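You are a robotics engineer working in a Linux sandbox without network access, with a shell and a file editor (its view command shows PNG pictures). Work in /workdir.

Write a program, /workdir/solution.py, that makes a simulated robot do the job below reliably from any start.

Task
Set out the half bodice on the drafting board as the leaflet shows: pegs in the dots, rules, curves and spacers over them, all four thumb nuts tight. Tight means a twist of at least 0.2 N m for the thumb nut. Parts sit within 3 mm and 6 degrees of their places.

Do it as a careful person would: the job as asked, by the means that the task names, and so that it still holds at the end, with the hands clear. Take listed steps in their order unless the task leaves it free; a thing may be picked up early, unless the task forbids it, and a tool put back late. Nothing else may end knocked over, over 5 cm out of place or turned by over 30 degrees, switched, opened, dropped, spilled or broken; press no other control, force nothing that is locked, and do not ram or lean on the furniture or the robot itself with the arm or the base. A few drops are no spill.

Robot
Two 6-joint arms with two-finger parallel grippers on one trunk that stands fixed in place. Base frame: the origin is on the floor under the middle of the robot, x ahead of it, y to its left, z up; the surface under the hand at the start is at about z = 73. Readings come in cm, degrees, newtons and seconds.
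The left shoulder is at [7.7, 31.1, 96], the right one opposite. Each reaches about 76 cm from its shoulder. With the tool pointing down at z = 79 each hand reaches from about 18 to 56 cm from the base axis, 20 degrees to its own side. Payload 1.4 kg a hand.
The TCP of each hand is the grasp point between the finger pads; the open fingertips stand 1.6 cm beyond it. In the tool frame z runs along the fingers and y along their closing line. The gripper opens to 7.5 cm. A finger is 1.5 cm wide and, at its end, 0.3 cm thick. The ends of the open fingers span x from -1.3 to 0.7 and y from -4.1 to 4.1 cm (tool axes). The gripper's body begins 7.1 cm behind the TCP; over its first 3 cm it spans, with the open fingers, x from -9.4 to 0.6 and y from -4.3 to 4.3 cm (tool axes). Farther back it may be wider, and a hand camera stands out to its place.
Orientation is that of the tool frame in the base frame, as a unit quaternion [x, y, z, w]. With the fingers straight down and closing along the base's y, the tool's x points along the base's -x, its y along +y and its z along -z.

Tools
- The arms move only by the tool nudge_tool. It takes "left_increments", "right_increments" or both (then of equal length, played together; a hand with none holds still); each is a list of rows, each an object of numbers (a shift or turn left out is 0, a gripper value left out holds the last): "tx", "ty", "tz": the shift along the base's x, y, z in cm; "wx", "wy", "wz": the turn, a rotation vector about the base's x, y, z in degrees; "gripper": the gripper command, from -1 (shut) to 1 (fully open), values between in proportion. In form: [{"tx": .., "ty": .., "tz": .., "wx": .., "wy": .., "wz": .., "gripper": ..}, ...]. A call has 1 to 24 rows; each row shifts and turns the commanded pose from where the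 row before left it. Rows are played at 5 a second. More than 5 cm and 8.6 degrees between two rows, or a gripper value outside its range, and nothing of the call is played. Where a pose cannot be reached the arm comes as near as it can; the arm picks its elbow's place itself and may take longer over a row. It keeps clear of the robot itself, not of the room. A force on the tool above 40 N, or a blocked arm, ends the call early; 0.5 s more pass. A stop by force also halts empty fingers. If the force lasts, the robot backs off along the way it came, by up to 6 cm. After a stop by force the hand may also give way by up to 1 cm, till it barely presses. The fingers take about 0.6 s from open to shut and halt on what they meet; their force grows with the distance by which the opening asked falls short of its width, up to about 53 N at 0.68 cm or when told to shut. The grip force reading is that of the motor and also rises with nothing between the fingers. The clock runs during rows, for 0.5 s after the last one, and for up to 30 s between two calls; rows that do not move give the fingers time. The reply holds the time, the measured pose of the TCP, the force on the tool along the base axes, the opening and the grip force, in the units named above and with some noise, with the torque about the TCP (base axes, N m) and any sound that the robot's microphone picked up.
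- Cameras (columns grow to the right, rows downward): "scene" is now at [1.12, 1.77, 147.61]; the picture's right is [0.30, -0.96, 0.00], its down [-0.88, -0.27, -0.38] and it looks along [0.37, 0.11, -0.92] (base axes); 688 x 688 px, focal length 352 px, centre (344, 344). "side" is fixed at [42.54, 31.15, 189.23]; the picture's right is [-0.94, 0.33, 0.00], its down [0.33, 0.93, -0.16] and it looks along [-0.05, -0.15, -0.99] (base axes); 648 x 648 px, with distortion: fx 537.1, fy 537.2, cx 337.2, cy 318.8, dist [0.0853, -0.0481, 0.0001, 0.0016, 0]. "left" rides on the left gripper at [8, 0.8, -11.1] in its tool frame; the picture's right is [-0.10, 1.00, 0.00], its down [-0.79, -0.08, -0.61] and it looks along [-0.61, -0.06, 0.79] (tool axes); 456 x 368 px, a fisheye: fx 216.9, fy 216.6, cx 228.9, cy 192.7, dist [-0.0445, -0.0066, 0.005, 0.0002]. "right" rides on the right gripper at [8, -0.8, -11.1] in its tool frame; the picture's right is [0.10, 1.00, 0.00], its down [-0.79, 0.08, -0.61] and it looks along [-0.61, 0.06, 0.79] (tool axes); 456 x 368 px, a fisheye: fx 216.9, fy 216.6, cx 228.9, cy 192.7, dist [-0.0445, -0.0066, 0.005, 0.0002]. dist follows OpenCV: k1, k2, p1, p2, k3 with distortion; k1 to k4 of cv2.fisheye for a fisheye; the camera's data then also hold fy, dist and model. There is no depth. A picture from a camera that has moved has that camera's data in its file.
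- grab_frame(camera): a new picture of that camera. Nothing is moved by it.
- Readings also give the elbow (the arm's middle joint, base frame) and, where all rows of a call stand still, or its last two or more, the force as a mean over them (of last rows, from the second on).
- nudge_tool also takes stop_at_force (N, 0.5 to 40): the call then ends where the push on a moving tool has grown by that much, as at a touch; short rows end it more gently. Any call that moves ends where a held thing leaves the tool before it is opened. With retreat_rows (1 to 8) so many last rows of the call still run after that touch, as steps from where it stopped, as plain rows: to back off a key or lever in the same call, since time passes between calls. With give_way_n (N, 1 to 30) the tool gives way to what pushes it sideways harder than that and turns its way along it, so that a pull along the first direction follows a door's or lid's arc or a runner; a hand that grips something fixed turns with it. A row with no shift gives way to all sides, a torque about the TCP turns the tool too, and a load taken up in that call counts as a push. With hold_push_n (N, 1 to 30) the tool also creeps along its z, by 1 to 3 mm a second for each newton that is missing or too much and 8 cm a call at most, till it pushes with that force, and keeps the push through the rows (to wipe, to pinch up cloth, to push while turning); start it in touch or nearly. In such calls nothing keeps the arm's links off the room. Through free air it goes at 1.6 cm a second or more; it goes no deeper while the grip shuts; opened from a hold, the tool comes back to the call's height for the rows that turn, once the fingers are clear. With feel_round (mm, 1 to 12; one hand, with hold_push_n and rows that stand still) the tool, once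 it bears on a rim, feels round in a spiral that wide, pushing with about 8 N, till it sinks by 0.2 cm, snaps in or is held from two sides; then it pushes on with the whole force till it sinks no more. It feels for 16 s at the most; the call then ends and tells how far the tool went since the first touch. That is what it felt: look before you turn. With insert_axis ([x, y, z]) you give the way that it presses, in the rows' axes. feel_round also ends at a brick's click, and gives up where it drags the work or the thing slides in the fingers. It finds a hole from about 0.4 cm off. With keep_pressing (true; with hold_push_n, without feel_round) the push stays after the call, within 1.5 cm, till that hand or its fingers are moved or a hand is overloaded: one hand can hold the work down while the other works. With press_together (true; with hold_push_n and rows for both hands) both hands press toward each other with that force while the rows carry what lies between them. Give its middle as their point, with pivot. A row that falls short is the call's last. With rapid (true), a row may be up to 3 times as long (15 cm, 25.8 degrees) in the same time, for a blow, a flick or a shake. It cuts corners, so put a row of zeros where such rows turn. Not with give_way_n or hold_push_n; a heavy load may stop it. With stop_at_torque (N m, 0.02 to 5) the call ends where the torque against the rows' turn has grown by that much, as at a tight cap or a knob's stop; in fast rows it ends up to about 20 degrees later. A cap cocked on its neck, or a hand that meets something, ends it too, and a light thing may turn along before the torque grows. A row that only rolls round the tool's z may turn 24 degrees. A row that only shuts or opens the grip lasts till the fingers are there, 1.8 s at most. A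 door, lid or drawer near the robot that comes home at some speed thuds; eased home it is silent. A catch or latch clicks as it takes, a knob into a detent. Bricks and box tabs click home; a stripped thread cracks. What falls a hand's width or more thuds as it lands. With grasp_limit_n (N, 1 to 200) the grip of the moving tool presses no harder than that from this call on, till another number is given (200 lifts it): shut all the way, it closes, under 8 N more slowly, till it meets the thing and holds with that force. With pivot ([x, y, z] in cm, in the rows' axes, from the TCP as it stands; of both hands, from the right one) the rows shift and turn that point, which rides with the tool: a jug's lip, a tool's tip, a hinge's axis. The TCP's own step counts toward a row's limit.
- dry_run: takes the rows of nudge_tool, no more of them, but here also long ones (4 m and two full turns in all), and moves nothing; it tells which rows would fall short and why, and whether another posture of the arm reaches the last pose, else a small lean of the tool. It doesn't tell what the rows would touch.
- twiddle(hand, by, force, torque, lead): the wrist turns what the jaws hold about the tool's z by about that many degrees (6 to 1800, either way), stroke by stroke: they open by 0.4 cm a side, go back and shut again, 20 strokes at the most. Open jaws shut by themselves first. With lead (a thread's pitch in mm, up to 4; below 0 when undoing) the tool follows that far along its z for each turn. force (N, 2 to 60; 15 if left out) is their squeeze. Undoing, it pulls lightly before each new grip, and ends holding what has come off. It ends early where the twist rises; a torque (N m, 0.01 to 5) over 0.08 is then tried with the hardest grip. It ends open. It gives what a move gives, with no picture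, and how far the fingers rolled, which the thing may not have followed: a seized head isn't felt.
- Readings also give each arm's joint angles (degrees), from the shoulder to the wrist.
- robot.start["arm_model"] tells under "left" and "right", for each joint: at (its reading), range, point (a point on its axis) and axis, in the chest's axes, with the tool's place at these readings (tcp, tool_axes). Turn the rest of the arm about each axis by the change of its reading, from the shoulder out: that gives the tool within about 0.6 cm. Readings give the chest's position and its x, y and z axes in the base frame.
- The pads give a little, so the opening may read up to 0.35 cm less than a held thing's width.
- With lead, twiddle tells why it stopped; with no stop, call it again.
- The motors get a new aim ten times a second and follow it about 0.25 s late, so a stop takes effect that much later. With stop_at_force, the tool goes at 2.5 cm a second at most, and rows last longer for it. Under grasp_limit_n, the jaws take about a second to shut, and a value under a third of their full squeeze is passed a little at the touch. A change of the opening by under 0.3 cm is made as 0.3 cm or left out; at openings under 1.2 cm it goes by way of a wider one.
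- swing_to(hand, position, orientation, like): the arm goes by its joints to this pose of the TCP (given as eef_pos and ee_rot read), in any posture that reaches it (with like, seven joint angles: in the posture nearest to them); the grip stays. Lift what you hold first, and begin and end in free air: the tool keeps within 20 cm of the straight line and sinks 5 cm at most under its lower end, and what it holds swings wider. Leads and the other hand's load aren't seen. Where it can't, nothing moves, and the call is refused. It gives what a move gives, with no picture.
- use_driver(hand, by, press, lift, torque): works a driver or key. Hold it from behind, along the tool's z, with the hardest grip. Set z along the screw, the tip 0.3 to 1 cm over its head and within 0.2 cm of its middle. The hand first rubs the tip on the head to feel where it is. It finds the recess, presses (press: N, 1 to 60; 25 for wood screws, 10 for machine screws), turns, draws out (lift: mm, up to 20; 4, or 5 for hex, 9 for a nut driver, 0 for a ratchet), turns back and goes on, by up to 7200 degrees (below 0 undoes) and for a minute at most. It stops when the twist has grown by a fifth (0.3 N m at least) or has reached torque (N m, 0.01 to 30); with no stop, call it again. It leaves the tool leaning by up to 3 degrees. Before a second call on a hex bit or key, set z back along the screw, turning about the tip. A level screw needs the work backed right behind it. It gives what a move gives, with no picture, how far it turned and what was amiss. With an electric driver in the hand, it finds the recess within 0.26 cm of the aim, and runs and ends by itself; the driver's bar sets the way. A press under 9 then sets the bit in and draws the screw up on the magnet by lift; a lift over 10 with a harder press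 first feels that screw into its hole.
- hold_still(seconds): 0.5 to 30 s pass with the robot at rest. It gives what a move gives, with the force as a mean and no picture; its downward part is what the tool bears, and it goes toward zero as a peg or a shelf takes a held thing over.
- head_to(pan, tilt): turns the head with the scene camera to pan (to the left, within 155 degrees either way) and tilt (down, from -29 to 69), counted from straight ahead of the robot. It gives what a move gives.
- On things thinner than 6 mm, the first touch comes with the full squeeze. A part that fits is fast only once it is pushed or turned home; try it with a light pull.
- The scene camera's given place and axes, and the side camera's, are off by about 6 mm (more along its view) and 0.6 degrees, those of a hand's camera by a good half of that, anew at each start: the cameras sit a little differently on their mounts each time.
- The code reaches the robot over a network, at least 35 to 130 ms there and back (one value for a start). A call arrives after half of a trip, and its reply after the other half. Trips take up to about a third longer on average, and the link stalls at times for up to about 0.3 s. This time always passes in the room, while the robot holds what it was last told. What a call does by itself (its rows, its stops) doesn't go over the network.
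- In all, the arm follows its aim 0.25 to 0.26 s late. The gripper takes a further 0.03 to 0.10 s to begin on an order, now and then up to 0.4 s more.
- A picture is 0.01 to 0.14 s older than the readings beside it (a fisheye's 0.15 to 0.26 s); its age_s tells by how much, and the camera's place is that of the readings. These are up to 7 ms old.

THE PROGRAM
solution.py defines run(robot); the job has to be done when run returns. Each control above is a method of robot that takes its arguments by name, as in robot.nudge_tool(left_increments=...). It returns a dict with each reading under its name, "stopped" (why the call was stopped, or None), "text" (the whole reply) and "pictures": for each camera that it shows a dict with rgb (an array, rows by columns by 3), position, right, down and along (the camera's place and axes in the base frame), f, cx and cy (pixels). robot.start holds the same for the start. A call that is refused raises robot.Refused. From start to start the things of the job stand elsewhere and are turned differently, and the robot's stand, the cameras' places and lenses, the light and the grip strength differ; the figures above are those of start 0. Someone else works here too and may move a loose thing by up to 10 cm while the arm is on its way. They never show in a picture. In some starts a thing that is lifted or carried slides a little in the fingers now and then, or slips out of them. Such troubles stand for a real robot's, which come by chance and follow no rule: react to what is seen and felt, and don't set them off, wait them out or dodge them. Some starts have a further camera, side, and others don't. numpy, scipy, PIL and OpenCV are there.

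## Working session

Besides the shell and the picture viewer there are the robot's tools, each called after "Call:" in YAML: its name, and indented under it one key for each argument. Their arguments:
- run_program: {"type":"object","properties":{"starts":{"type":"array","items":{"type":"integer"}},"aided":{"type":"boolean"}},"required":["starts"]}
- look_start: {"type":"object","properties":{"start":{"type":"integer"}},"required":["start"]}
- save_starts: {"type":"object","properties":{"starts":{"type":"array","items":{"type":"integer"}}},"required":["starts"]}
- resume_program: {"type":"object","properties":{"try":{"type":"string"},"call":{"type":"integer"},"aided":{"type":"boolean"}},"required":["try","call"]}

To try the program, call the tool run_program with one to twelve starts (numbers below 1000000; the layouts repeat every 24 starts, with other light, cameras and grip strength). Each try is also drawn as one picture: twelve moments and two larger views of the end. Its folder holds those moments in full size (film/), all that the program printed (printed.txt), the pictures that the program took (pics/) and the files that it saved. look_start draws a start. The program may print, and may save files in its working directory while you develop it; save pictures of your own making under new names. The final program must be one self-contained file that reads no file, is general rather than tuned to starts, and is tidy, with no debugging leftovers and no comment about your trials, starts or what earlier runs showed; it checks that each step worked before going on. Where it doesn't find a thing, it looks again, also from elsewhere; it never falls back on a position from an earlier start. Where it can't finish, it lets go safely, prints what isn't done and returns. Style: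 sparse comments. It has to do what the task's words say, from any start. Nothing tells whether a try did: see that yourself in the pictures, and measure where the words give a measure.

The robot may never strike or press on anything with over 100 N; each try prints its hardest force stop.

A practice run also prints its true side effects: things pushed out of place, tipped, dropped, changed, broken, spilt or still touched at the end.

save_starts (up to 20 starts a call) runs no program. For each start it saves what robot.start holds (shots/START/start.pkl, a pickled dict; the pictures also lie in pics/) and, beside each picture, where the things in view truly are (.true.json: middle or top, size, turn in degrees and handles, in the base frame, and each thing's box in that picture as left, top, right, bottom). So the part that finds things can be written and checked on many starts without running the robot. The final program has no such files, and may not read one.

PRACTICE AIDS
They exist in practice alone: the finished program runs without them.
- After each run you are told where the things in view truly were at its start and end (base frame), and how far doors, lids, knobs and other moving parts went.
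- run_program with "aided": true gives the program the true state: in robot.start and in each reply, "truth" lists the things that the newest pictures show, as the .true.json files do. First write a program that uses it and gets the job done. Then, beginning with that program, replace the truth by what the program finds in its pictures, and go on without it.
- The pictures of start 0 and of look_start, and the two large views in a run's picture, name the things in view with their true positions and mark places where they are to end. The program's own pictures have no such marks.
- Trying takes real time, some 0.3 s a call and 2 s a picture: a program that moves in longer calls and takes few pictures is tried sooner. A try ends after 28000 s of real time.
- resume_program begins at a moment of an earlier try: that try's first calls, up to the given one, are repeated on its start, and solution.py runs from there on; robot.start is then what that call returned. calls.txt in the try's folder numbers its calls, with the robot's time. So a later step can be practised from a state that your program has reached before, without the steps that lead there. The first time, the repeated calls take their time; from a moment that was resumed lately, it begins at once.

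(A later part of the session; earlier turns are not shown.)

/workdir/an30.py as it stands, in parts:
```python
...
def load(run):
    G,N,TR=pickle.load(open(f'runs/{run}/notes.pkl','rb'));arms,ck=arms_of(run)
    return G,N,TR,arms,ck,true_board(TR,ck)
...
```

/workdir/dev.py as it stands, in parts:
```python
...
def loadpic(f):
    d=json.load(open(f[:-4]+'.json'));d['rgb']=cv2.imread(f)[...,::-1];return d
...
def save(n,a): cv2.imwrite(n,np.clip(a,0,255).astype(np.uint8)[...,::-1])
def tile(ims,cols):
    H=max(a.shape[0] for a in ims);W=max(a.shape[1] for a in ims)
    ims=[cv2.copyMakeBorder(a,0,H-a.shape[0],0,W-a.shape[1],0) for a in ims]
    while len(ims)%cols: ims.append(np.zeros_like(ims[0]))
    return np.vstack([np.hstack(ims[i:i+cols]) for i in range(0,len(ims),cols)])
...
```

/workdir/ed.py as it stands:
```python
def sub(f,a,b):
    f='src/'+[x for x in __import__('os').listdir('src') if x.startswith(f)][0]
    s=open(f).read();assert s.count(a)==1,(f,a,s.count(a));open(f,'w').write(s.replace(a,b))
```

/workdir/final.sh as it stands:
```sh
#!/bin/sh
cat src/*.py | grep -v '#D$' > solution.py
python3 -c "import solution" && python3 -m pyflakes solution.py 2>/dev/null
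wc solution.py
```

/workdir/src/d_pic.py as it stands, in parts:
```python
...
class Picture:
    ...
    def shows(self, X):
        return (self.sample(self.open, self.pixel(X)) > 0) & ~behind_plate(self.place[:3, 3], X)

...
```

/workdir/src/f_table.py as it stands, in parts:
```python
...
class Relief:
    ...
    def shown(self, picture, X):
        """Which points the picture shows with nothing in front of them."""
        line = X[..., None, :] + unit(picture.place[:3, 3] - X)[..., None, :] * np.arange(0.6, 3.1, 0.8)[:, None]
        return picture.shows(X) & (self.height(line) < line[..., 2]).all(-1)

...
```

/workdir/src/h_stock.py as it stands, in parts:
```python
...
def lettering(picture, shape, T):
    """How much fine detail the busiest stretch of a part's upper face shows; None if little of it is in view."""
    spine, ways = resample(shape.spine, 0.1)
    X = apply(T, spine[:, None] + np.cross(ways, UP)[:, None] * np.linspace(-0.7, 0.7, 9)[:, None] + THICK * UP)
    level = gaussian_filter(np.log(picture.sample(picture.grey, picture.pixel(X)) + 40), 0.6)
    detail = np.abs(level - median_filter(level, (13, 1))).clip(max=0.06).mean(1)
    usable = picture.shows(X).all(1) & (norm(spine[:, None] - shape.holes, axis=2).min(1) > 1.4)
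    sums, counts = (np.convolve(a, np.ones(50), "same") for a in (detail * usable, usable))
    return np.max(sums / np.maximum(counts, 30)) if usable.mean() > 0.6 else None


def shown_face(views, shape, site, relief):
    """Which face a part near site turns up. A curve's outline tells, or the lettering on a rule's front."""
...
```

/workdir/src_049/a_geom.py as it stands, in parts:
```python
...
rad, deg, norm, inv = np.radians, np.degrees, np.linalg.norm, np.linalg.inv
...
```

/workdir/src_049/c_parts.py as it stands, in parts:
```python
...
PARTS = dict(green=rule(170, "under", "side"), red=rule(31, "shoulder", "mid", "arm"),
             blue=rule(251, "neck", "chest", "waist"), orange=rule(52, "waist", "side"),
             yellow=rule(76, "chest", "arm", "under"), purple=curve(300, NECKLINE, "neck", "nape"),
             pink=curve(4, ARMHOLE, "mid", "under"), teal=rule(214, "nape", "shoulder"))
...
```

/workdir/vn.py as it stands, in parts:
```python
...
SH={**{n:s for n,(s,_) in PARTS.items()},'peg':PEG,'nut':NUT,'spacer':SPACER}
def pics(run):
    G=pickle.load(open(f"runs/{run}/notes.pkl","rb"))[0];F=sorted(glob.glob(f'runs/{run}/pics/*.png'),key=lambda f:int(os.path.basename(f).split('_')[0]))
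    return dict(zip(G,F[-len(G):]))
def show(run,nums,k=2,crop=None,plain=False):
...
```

View /workdir/runs/050_start102/film.png

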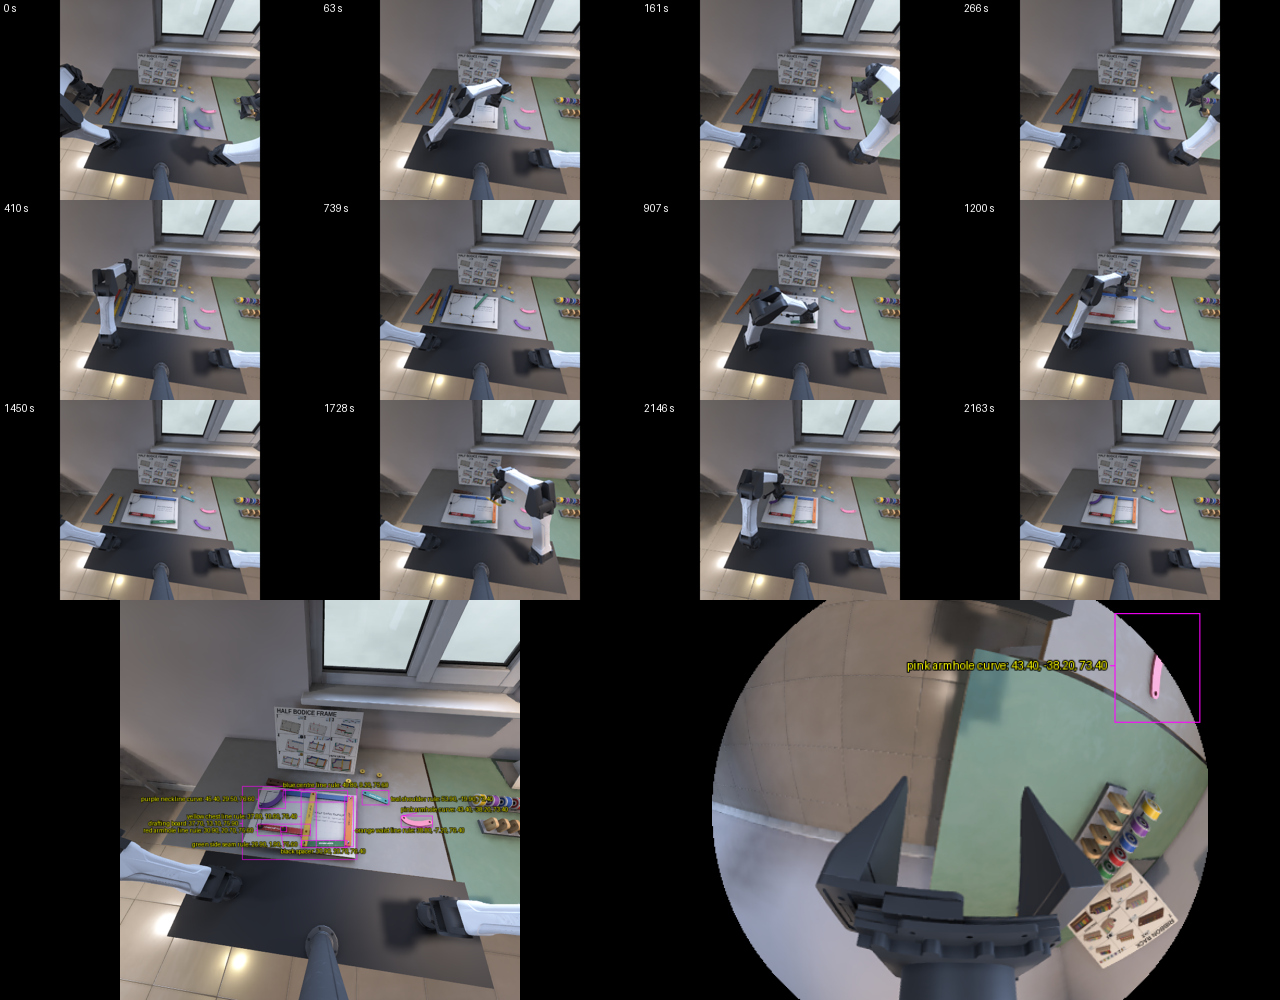

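```bash
cd /workdir; grep -nE "^c(59[0-8]|62[0-9]|63[01]|40[0-8]) " runs/050_start102/notes.txt | grep -v TRUTH | cut -c1-170; python3 - <<'E'
from vn import *
G,N,_=pickle.load(open('runs/050_start102/notes.pkl','rb'))
nums=[m for tag,m,*_ in N if tag=='round' and 585<m<635]+[m for tag,m,*_ in N if tag=='sight' and 403<m<409][:1]
print(nums)
save('/tmp/m1.png',tile(show('050_start102',nums[:6]+nums[-1:],1,None,True),4))
E
```

```text
23:c401 t692 w406 round #394 
24:c401 t692 w406 round #397 
25:c401 t692 w406 round #401 
26:c401 t692 w406 CHECKPOINT
27:c401 t692 w406 fits [(0.8, 355, 5), (0.81, 360, 5), (0.82, 364, 5), (0.79, 353, 5), (0.8, 357, 5), (0.82, 365, 5), (0.78, 348, 5), (0.8, 356, 5), (0.82, 367, 5)]
28:c401 t692 w406 lettering [2.18 3.1  2.23]
29:c401 t692 w407 fits [(0.81, 359, 5), (0.79, 353, 5), (0.82, 364, 5), (0.81, 360, 5), (0.8, 357, 5), (0.81, 359, 5), (0.34, 151, 11), (0.8, 355, 5), (0.82, 363, 5)]
30:c401 t692 w407 FOUND green [47.    5.57 75.6 ] 75.20 lean 0.00 yaw 157.11
32:c401 t692 w407 PLAN the green part left turn 0.96 tilt 48.00 48.00 0.00 0.00 [-30.  40. 118. -22.   0.   2.] [-38.  28. 137.  -9.  40.  52.]
33:c404 t699 w410 sight #404 green 0.61 75 moved [-3.59  2.52] -0.10
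34:c404 t699 w410 sight #404 green 0.61 75 moved [-3.73  2.61] -0.10
35:c406 t701 w412 sight #406 green 0.46 70 moved [-1.87  1.36] 0.13
36:c408 t703 w413 sight #408 green 0.45 69 moved [-1.37  1.  ] 0.09
37:c408 t703 w413 TROUBLE the green is not where it was
38:c408 t703 w413 CHECKPOINT
158:c598 t1060 w668 round #591 
159:c598 t1060 w668 round #594 
160:c598 t1060 w668 round #598 
161:c598 t1060 w668 CHECKPOINT
162:c598 t1060 w669 fits [(0.92, 638, 3), (0.93, 647, 3), (0.93, 646, 3), (0.75, 525, 2), (0.93, 651, 0), (0.93, 645, 3), (0.86, 603, 2), (0.93, 644, 3), (0.93, 648, 3)]
163:c598 t1060 w669 lettering [ 9.4  10.63  8.5 ]
164:c598 t1060 w671 fits [(0.92, 638, 3), (0.93, 647, 3), (0.93, 646, 3), (0.75, 525, 2), (0.93, 651, 0), (0.93, 645, 3), (0.86, 603, 2), (0.93, 644, 3), (0.93, 648, 3)]
165:c598 t1060 w671 FOUND blue [34.38 -4.06 75.6 ] 75.20 lean 0.00 yaw -112.96
167:c598 t1060 w671 PLAN the blue part left seat 2.97 tilt 10.00 10.00 0.00 4.00 [-51.  53.  76.  50.   8.  63.] [-28.  60.  63.  53.   7.  64.]
188:c631 t1126 w709 round #624 
189:c631 t1126 w709 round #627 
190:c631 t1126 w709 round #631 
191:c631 t1126 w709 CHECKPOINT
192:c631 t1126 w711 fits [(0.03, 16, 8), (0.88, 531, 5), (0.84, 509, 5), (0.05, 29, 1), (0.88, 533, 5), (0.83, 512, 5), (0.04, 25, 7), (0.82, 494, 5), (0.89, 536, 5)]
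193:c631 t1126 w711 lettering [10.04  1.82]
194:c631 t1126 w712 fits [(0.03, 16, 8), (0.88, 531, 5), (0.84, 509, 5), (0.05, 29, 1), (0.88, 533, 5), (0.83, 512, 5), (0.04, 25, 7), (0.82, 494, 5), (0.89, 536, 5)]
195:c631 t1126 w712 FOUND blue [35.01 -1.3  75.6 ] 75.20 lean 0.00 yaw 67.21
[591, 594, 598, 624, 627, 631, 404]
```

View /tmp/m1.png

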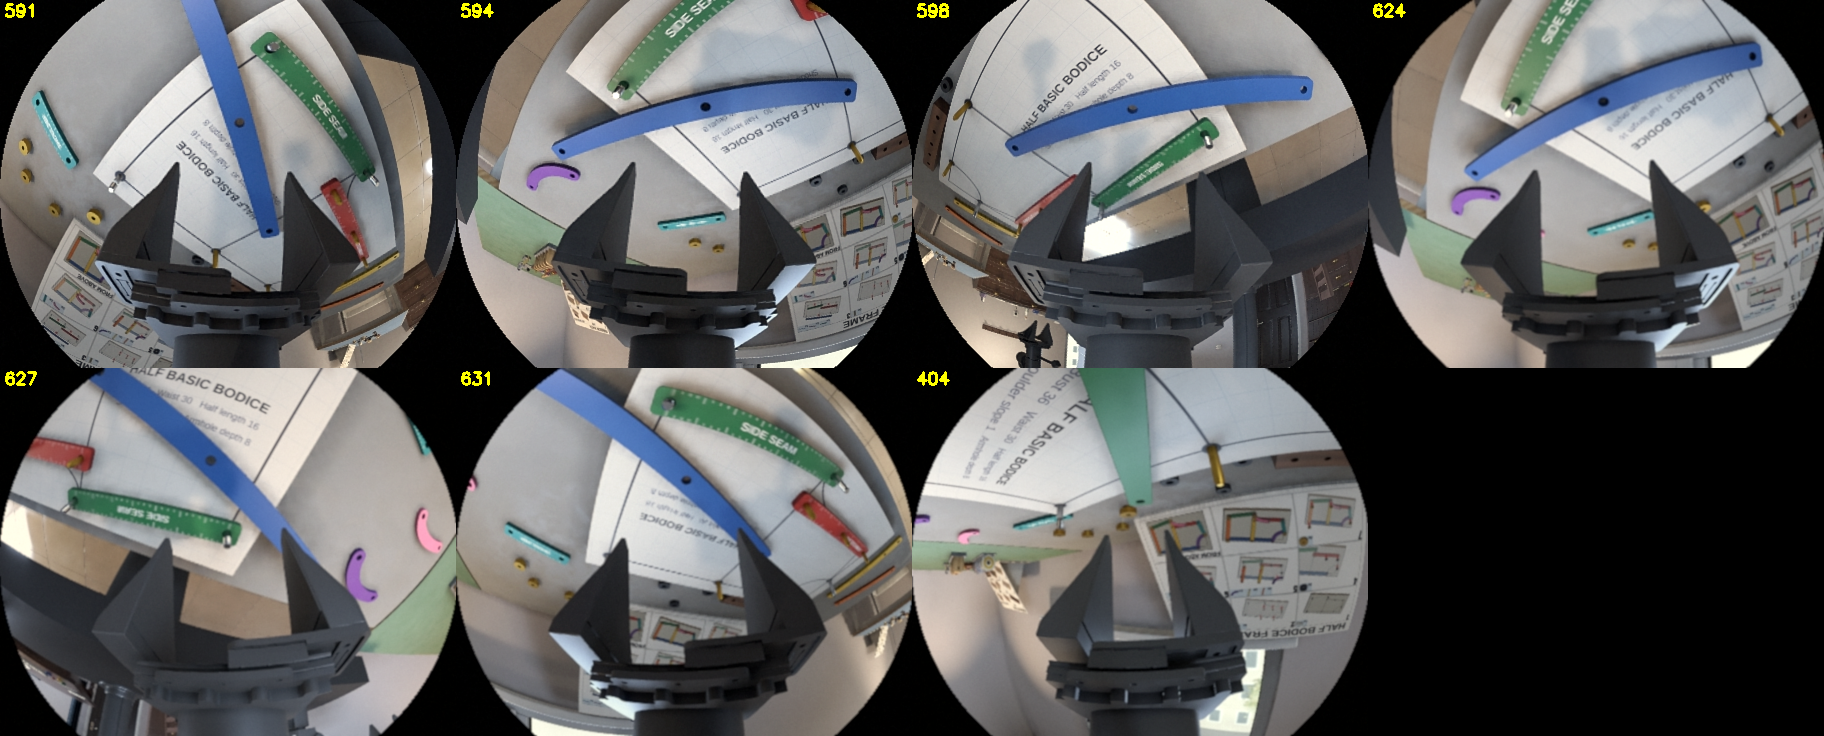

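```bash
cd /workdir; python3 - <<'E'
from ed import sub
sub('h','''    usable = picture.shows(X).all(1) & (norm(spine[:, None] - shape.holes, axis=2).min(1) > 1.4)
''','''    shown, holes = picture.shows(X).all(1), np.vstack([shape.holes, -shape.holes])
    usable = shown & (norm(spine[:, None] - holes, axis=2).min(1) > 1.4)
''')
sub('h','if usable.mean() > 0.6 else None','if shown.mean() > 0.75 else None')
E
cat > an85.py <<'E'
from vn import *
import dev
dev.note=lambda *a:print('   ',*a) if a[0]=='lettering' else None
for run in sorted(os.listdir('runs')):
    if run[:3] not in('043','044','047','048','050'): continue
    try: G,N,_=pickle.load(open(f'runs/{run}/notes.pkl','rb'));P=pics(run)
    except Exception: continue
    views=[]
    for tag,m,place,op,name,T in N:
        if tag=='round':
            p=Picture(loadpic(P[m]));p.place=place;p.open=cv2.imdecode(op,0);views.append(p)
        if tag=='site':
            if name in PARTS and SH[name].straight:
                print(run,m,name,shown_face(views[-3:],SH[name],place,None).face_down)
            views=[]
R=pickle.load(open('slabs.pkl','rb'))
for n in PARTS:
    if not SH[n].straight: continue
    d=[]
    for r in R:
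        if r[3]==n and r[2]=='sight' and r[4]>.6:
            p=Picture(loadpic(r[1]));p.place=r[8];p.open=cv2.imdecode(r[9],0);d.append(lettering(p,SH[n],r[10]))
    v=np.array([x for x in d if x is not None])*1000;print(n,len(d),len(v),np.percentile(v,(0,2,10,50)))
E
python3 an85.py
```

```text
    lettering []
043_start56 198 orange False
    lettering []
043_start56 208 orange False
    lettering []
043_start56 219 orange False
    lettering []
043_start56 229 orange False
    lettering []
043_start56 239 orange False
    lettering []
043_start56 249 orange False
    lettering []
043_start56 258 orange False
    lettering []
043_start56 269 orange False
    lettering []
043_start56 279 orange False
    lettering [ 9.43 13.73]
043_start56 292 orange False
    lettering []
043_start88 214 yellow False
    lettering []
043_start88 225 yellow False
    lettering []
043_start88 235 yellow False
    lettering []
043_start88 245 yellow False
    lettering []
043_start88 255 yellow False
    lettering []
043_start88 266 yellow False
    lettering []
043_start88 279 yellow False
    lettering []
043_start88 291 yellow False
    lettering [19.55 18.43 24.38]
043_start88 301 yellow False
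    lettering [13.83 22.17 18.85]
044_start103 517 orange False
    lettering [24.49 20.99 21.34]
044_start103 528 orange False
    lettering [20.85 23.47 18.98]
044_start103 559 orange False
    lettering [19.24 23.26 19.66]
044_start103 569 orange False
    lettering [21.42 22.03 19.27]
044_start103 584 orange False
    lettering [20.96 19.6  16.94]
044_start103 612 orange False
    lettering [21.22 18.51 22.69]
044_start99 734 teal False
    lettering []
048_start100 910 teal False
    lettering [3.9  3.38 3.03]
048_start100 924 teal True
    lettering [2.18 3.1  2.23]
050_start102 401 green True
    lettering [2.19 2.82 1.24]
050_start102 420 green True
    lettering [27.07 30.78 28.42]
050_start102 476 green False
    lettering [4.27 2.36 3.47]
050_start102 598 blue True
    lettering [10.04]
050_start102 631 blue False
    lettering [16.91 16.76 14.98]
050_start102 835 orange False
    lettering [2.07 1.56 1.36]
050_start102 967 yellow True
    lettering [22.63 24.45 21.37]
050_start102 1026 yellow False
green 183 180 [16.78 20.56 24.66 29.14]
red 129 125 [17.06 21.99 31.27 32.93]
blue 99 91 [17.63 18.81 20.32 24.6 ]
orange 149 147 [ 6.95 11.58 14.52 19.41]
yellow 116 116 [ 1.67 18.52 20.28 24.27]
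teal 183 183 [15.2  17.08 22.32 27.99]
```

```bash
cd /workdir; python3 - <<'E'
from ed import sub
sub('h','if shown.mean() > 0.75 else None','if shown.mean() > 0.7 else None')
sub('h','max(details) < 0.009','np.median(details) < 0.007')
E
python3 an85.py | paste - - | grep -v '\[\]'
```

```text
    lettering [ 9.43 13.73]	043_start56 292 orange False
    lettering [19.55 18.43 24.38]	043_start88 301 yellow False
    lettering [13.83 22.17 18.85]	044_start103 517 orange False
    lettering [24.49 20.99 21.34]	044_start103 528 orange False
    lettering [20.85 23.47 18.98]	044_start103 559 orange False
    lettering [19.24 23.26 19.66]	044_start103 569 orange False
    lettering [21.42 22.03 19.27]	044_start103 584 orange False
    lettering [20.96 19.6  16.94]	044_start103 612 orange False
    lettering [21.22 18.51 22.69]	044_start99 734 teal False
    lettering [3.9  3.38 3.03]	048_start100 924 teal True
    lettering [2.18 3.1  2.23]	050_start102 401 green True
    lettering [2.19 2.82 1.24]	050_start102 420 green True
    lettering [27.07 30.78 28.42]	050_start102 476 green False
    lettering [4.27 2.36 3.47]	050_start102 598 blue True
    lettering [10.04  1.82  1.23]	050_start102 631 blue True
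    lettering [16.91 16.76 14.98]	050_start102 835 orange False
    lettering [2.07 1.56 1.36]	050_start102 967 yellow True
    lettering [22.63 24.45 21.37]	050_start102 1026 yellow False
green 183 180 [16.78 20.56 24.66 29.14]	red 129 125 [17.06 21.99 31.27 32.93]
blue 99 99 [ 9.13 18.49 20.29 24.64]	orange 149 149 [ 6.95 11.66 14.54 19.44]
yellow 116 116 [ 1.67 18.52 20.28 24.27]	teal 183 183 [15.2  17.08 22.32 27.99]
```

```bash
cd /workdir; ./final.sh; grep -nE "note\(|checkpoint|#D|NOTES|open\(|truth" solution.py; awk 'length>135' solution.py | wc -l; cp -r src src_051; cp solution.py solution_051.py; diff solution_049.py solution.py | grep -c '^[<>]'
```

```text
  2402  15336 118874 solution.py
0
45
```

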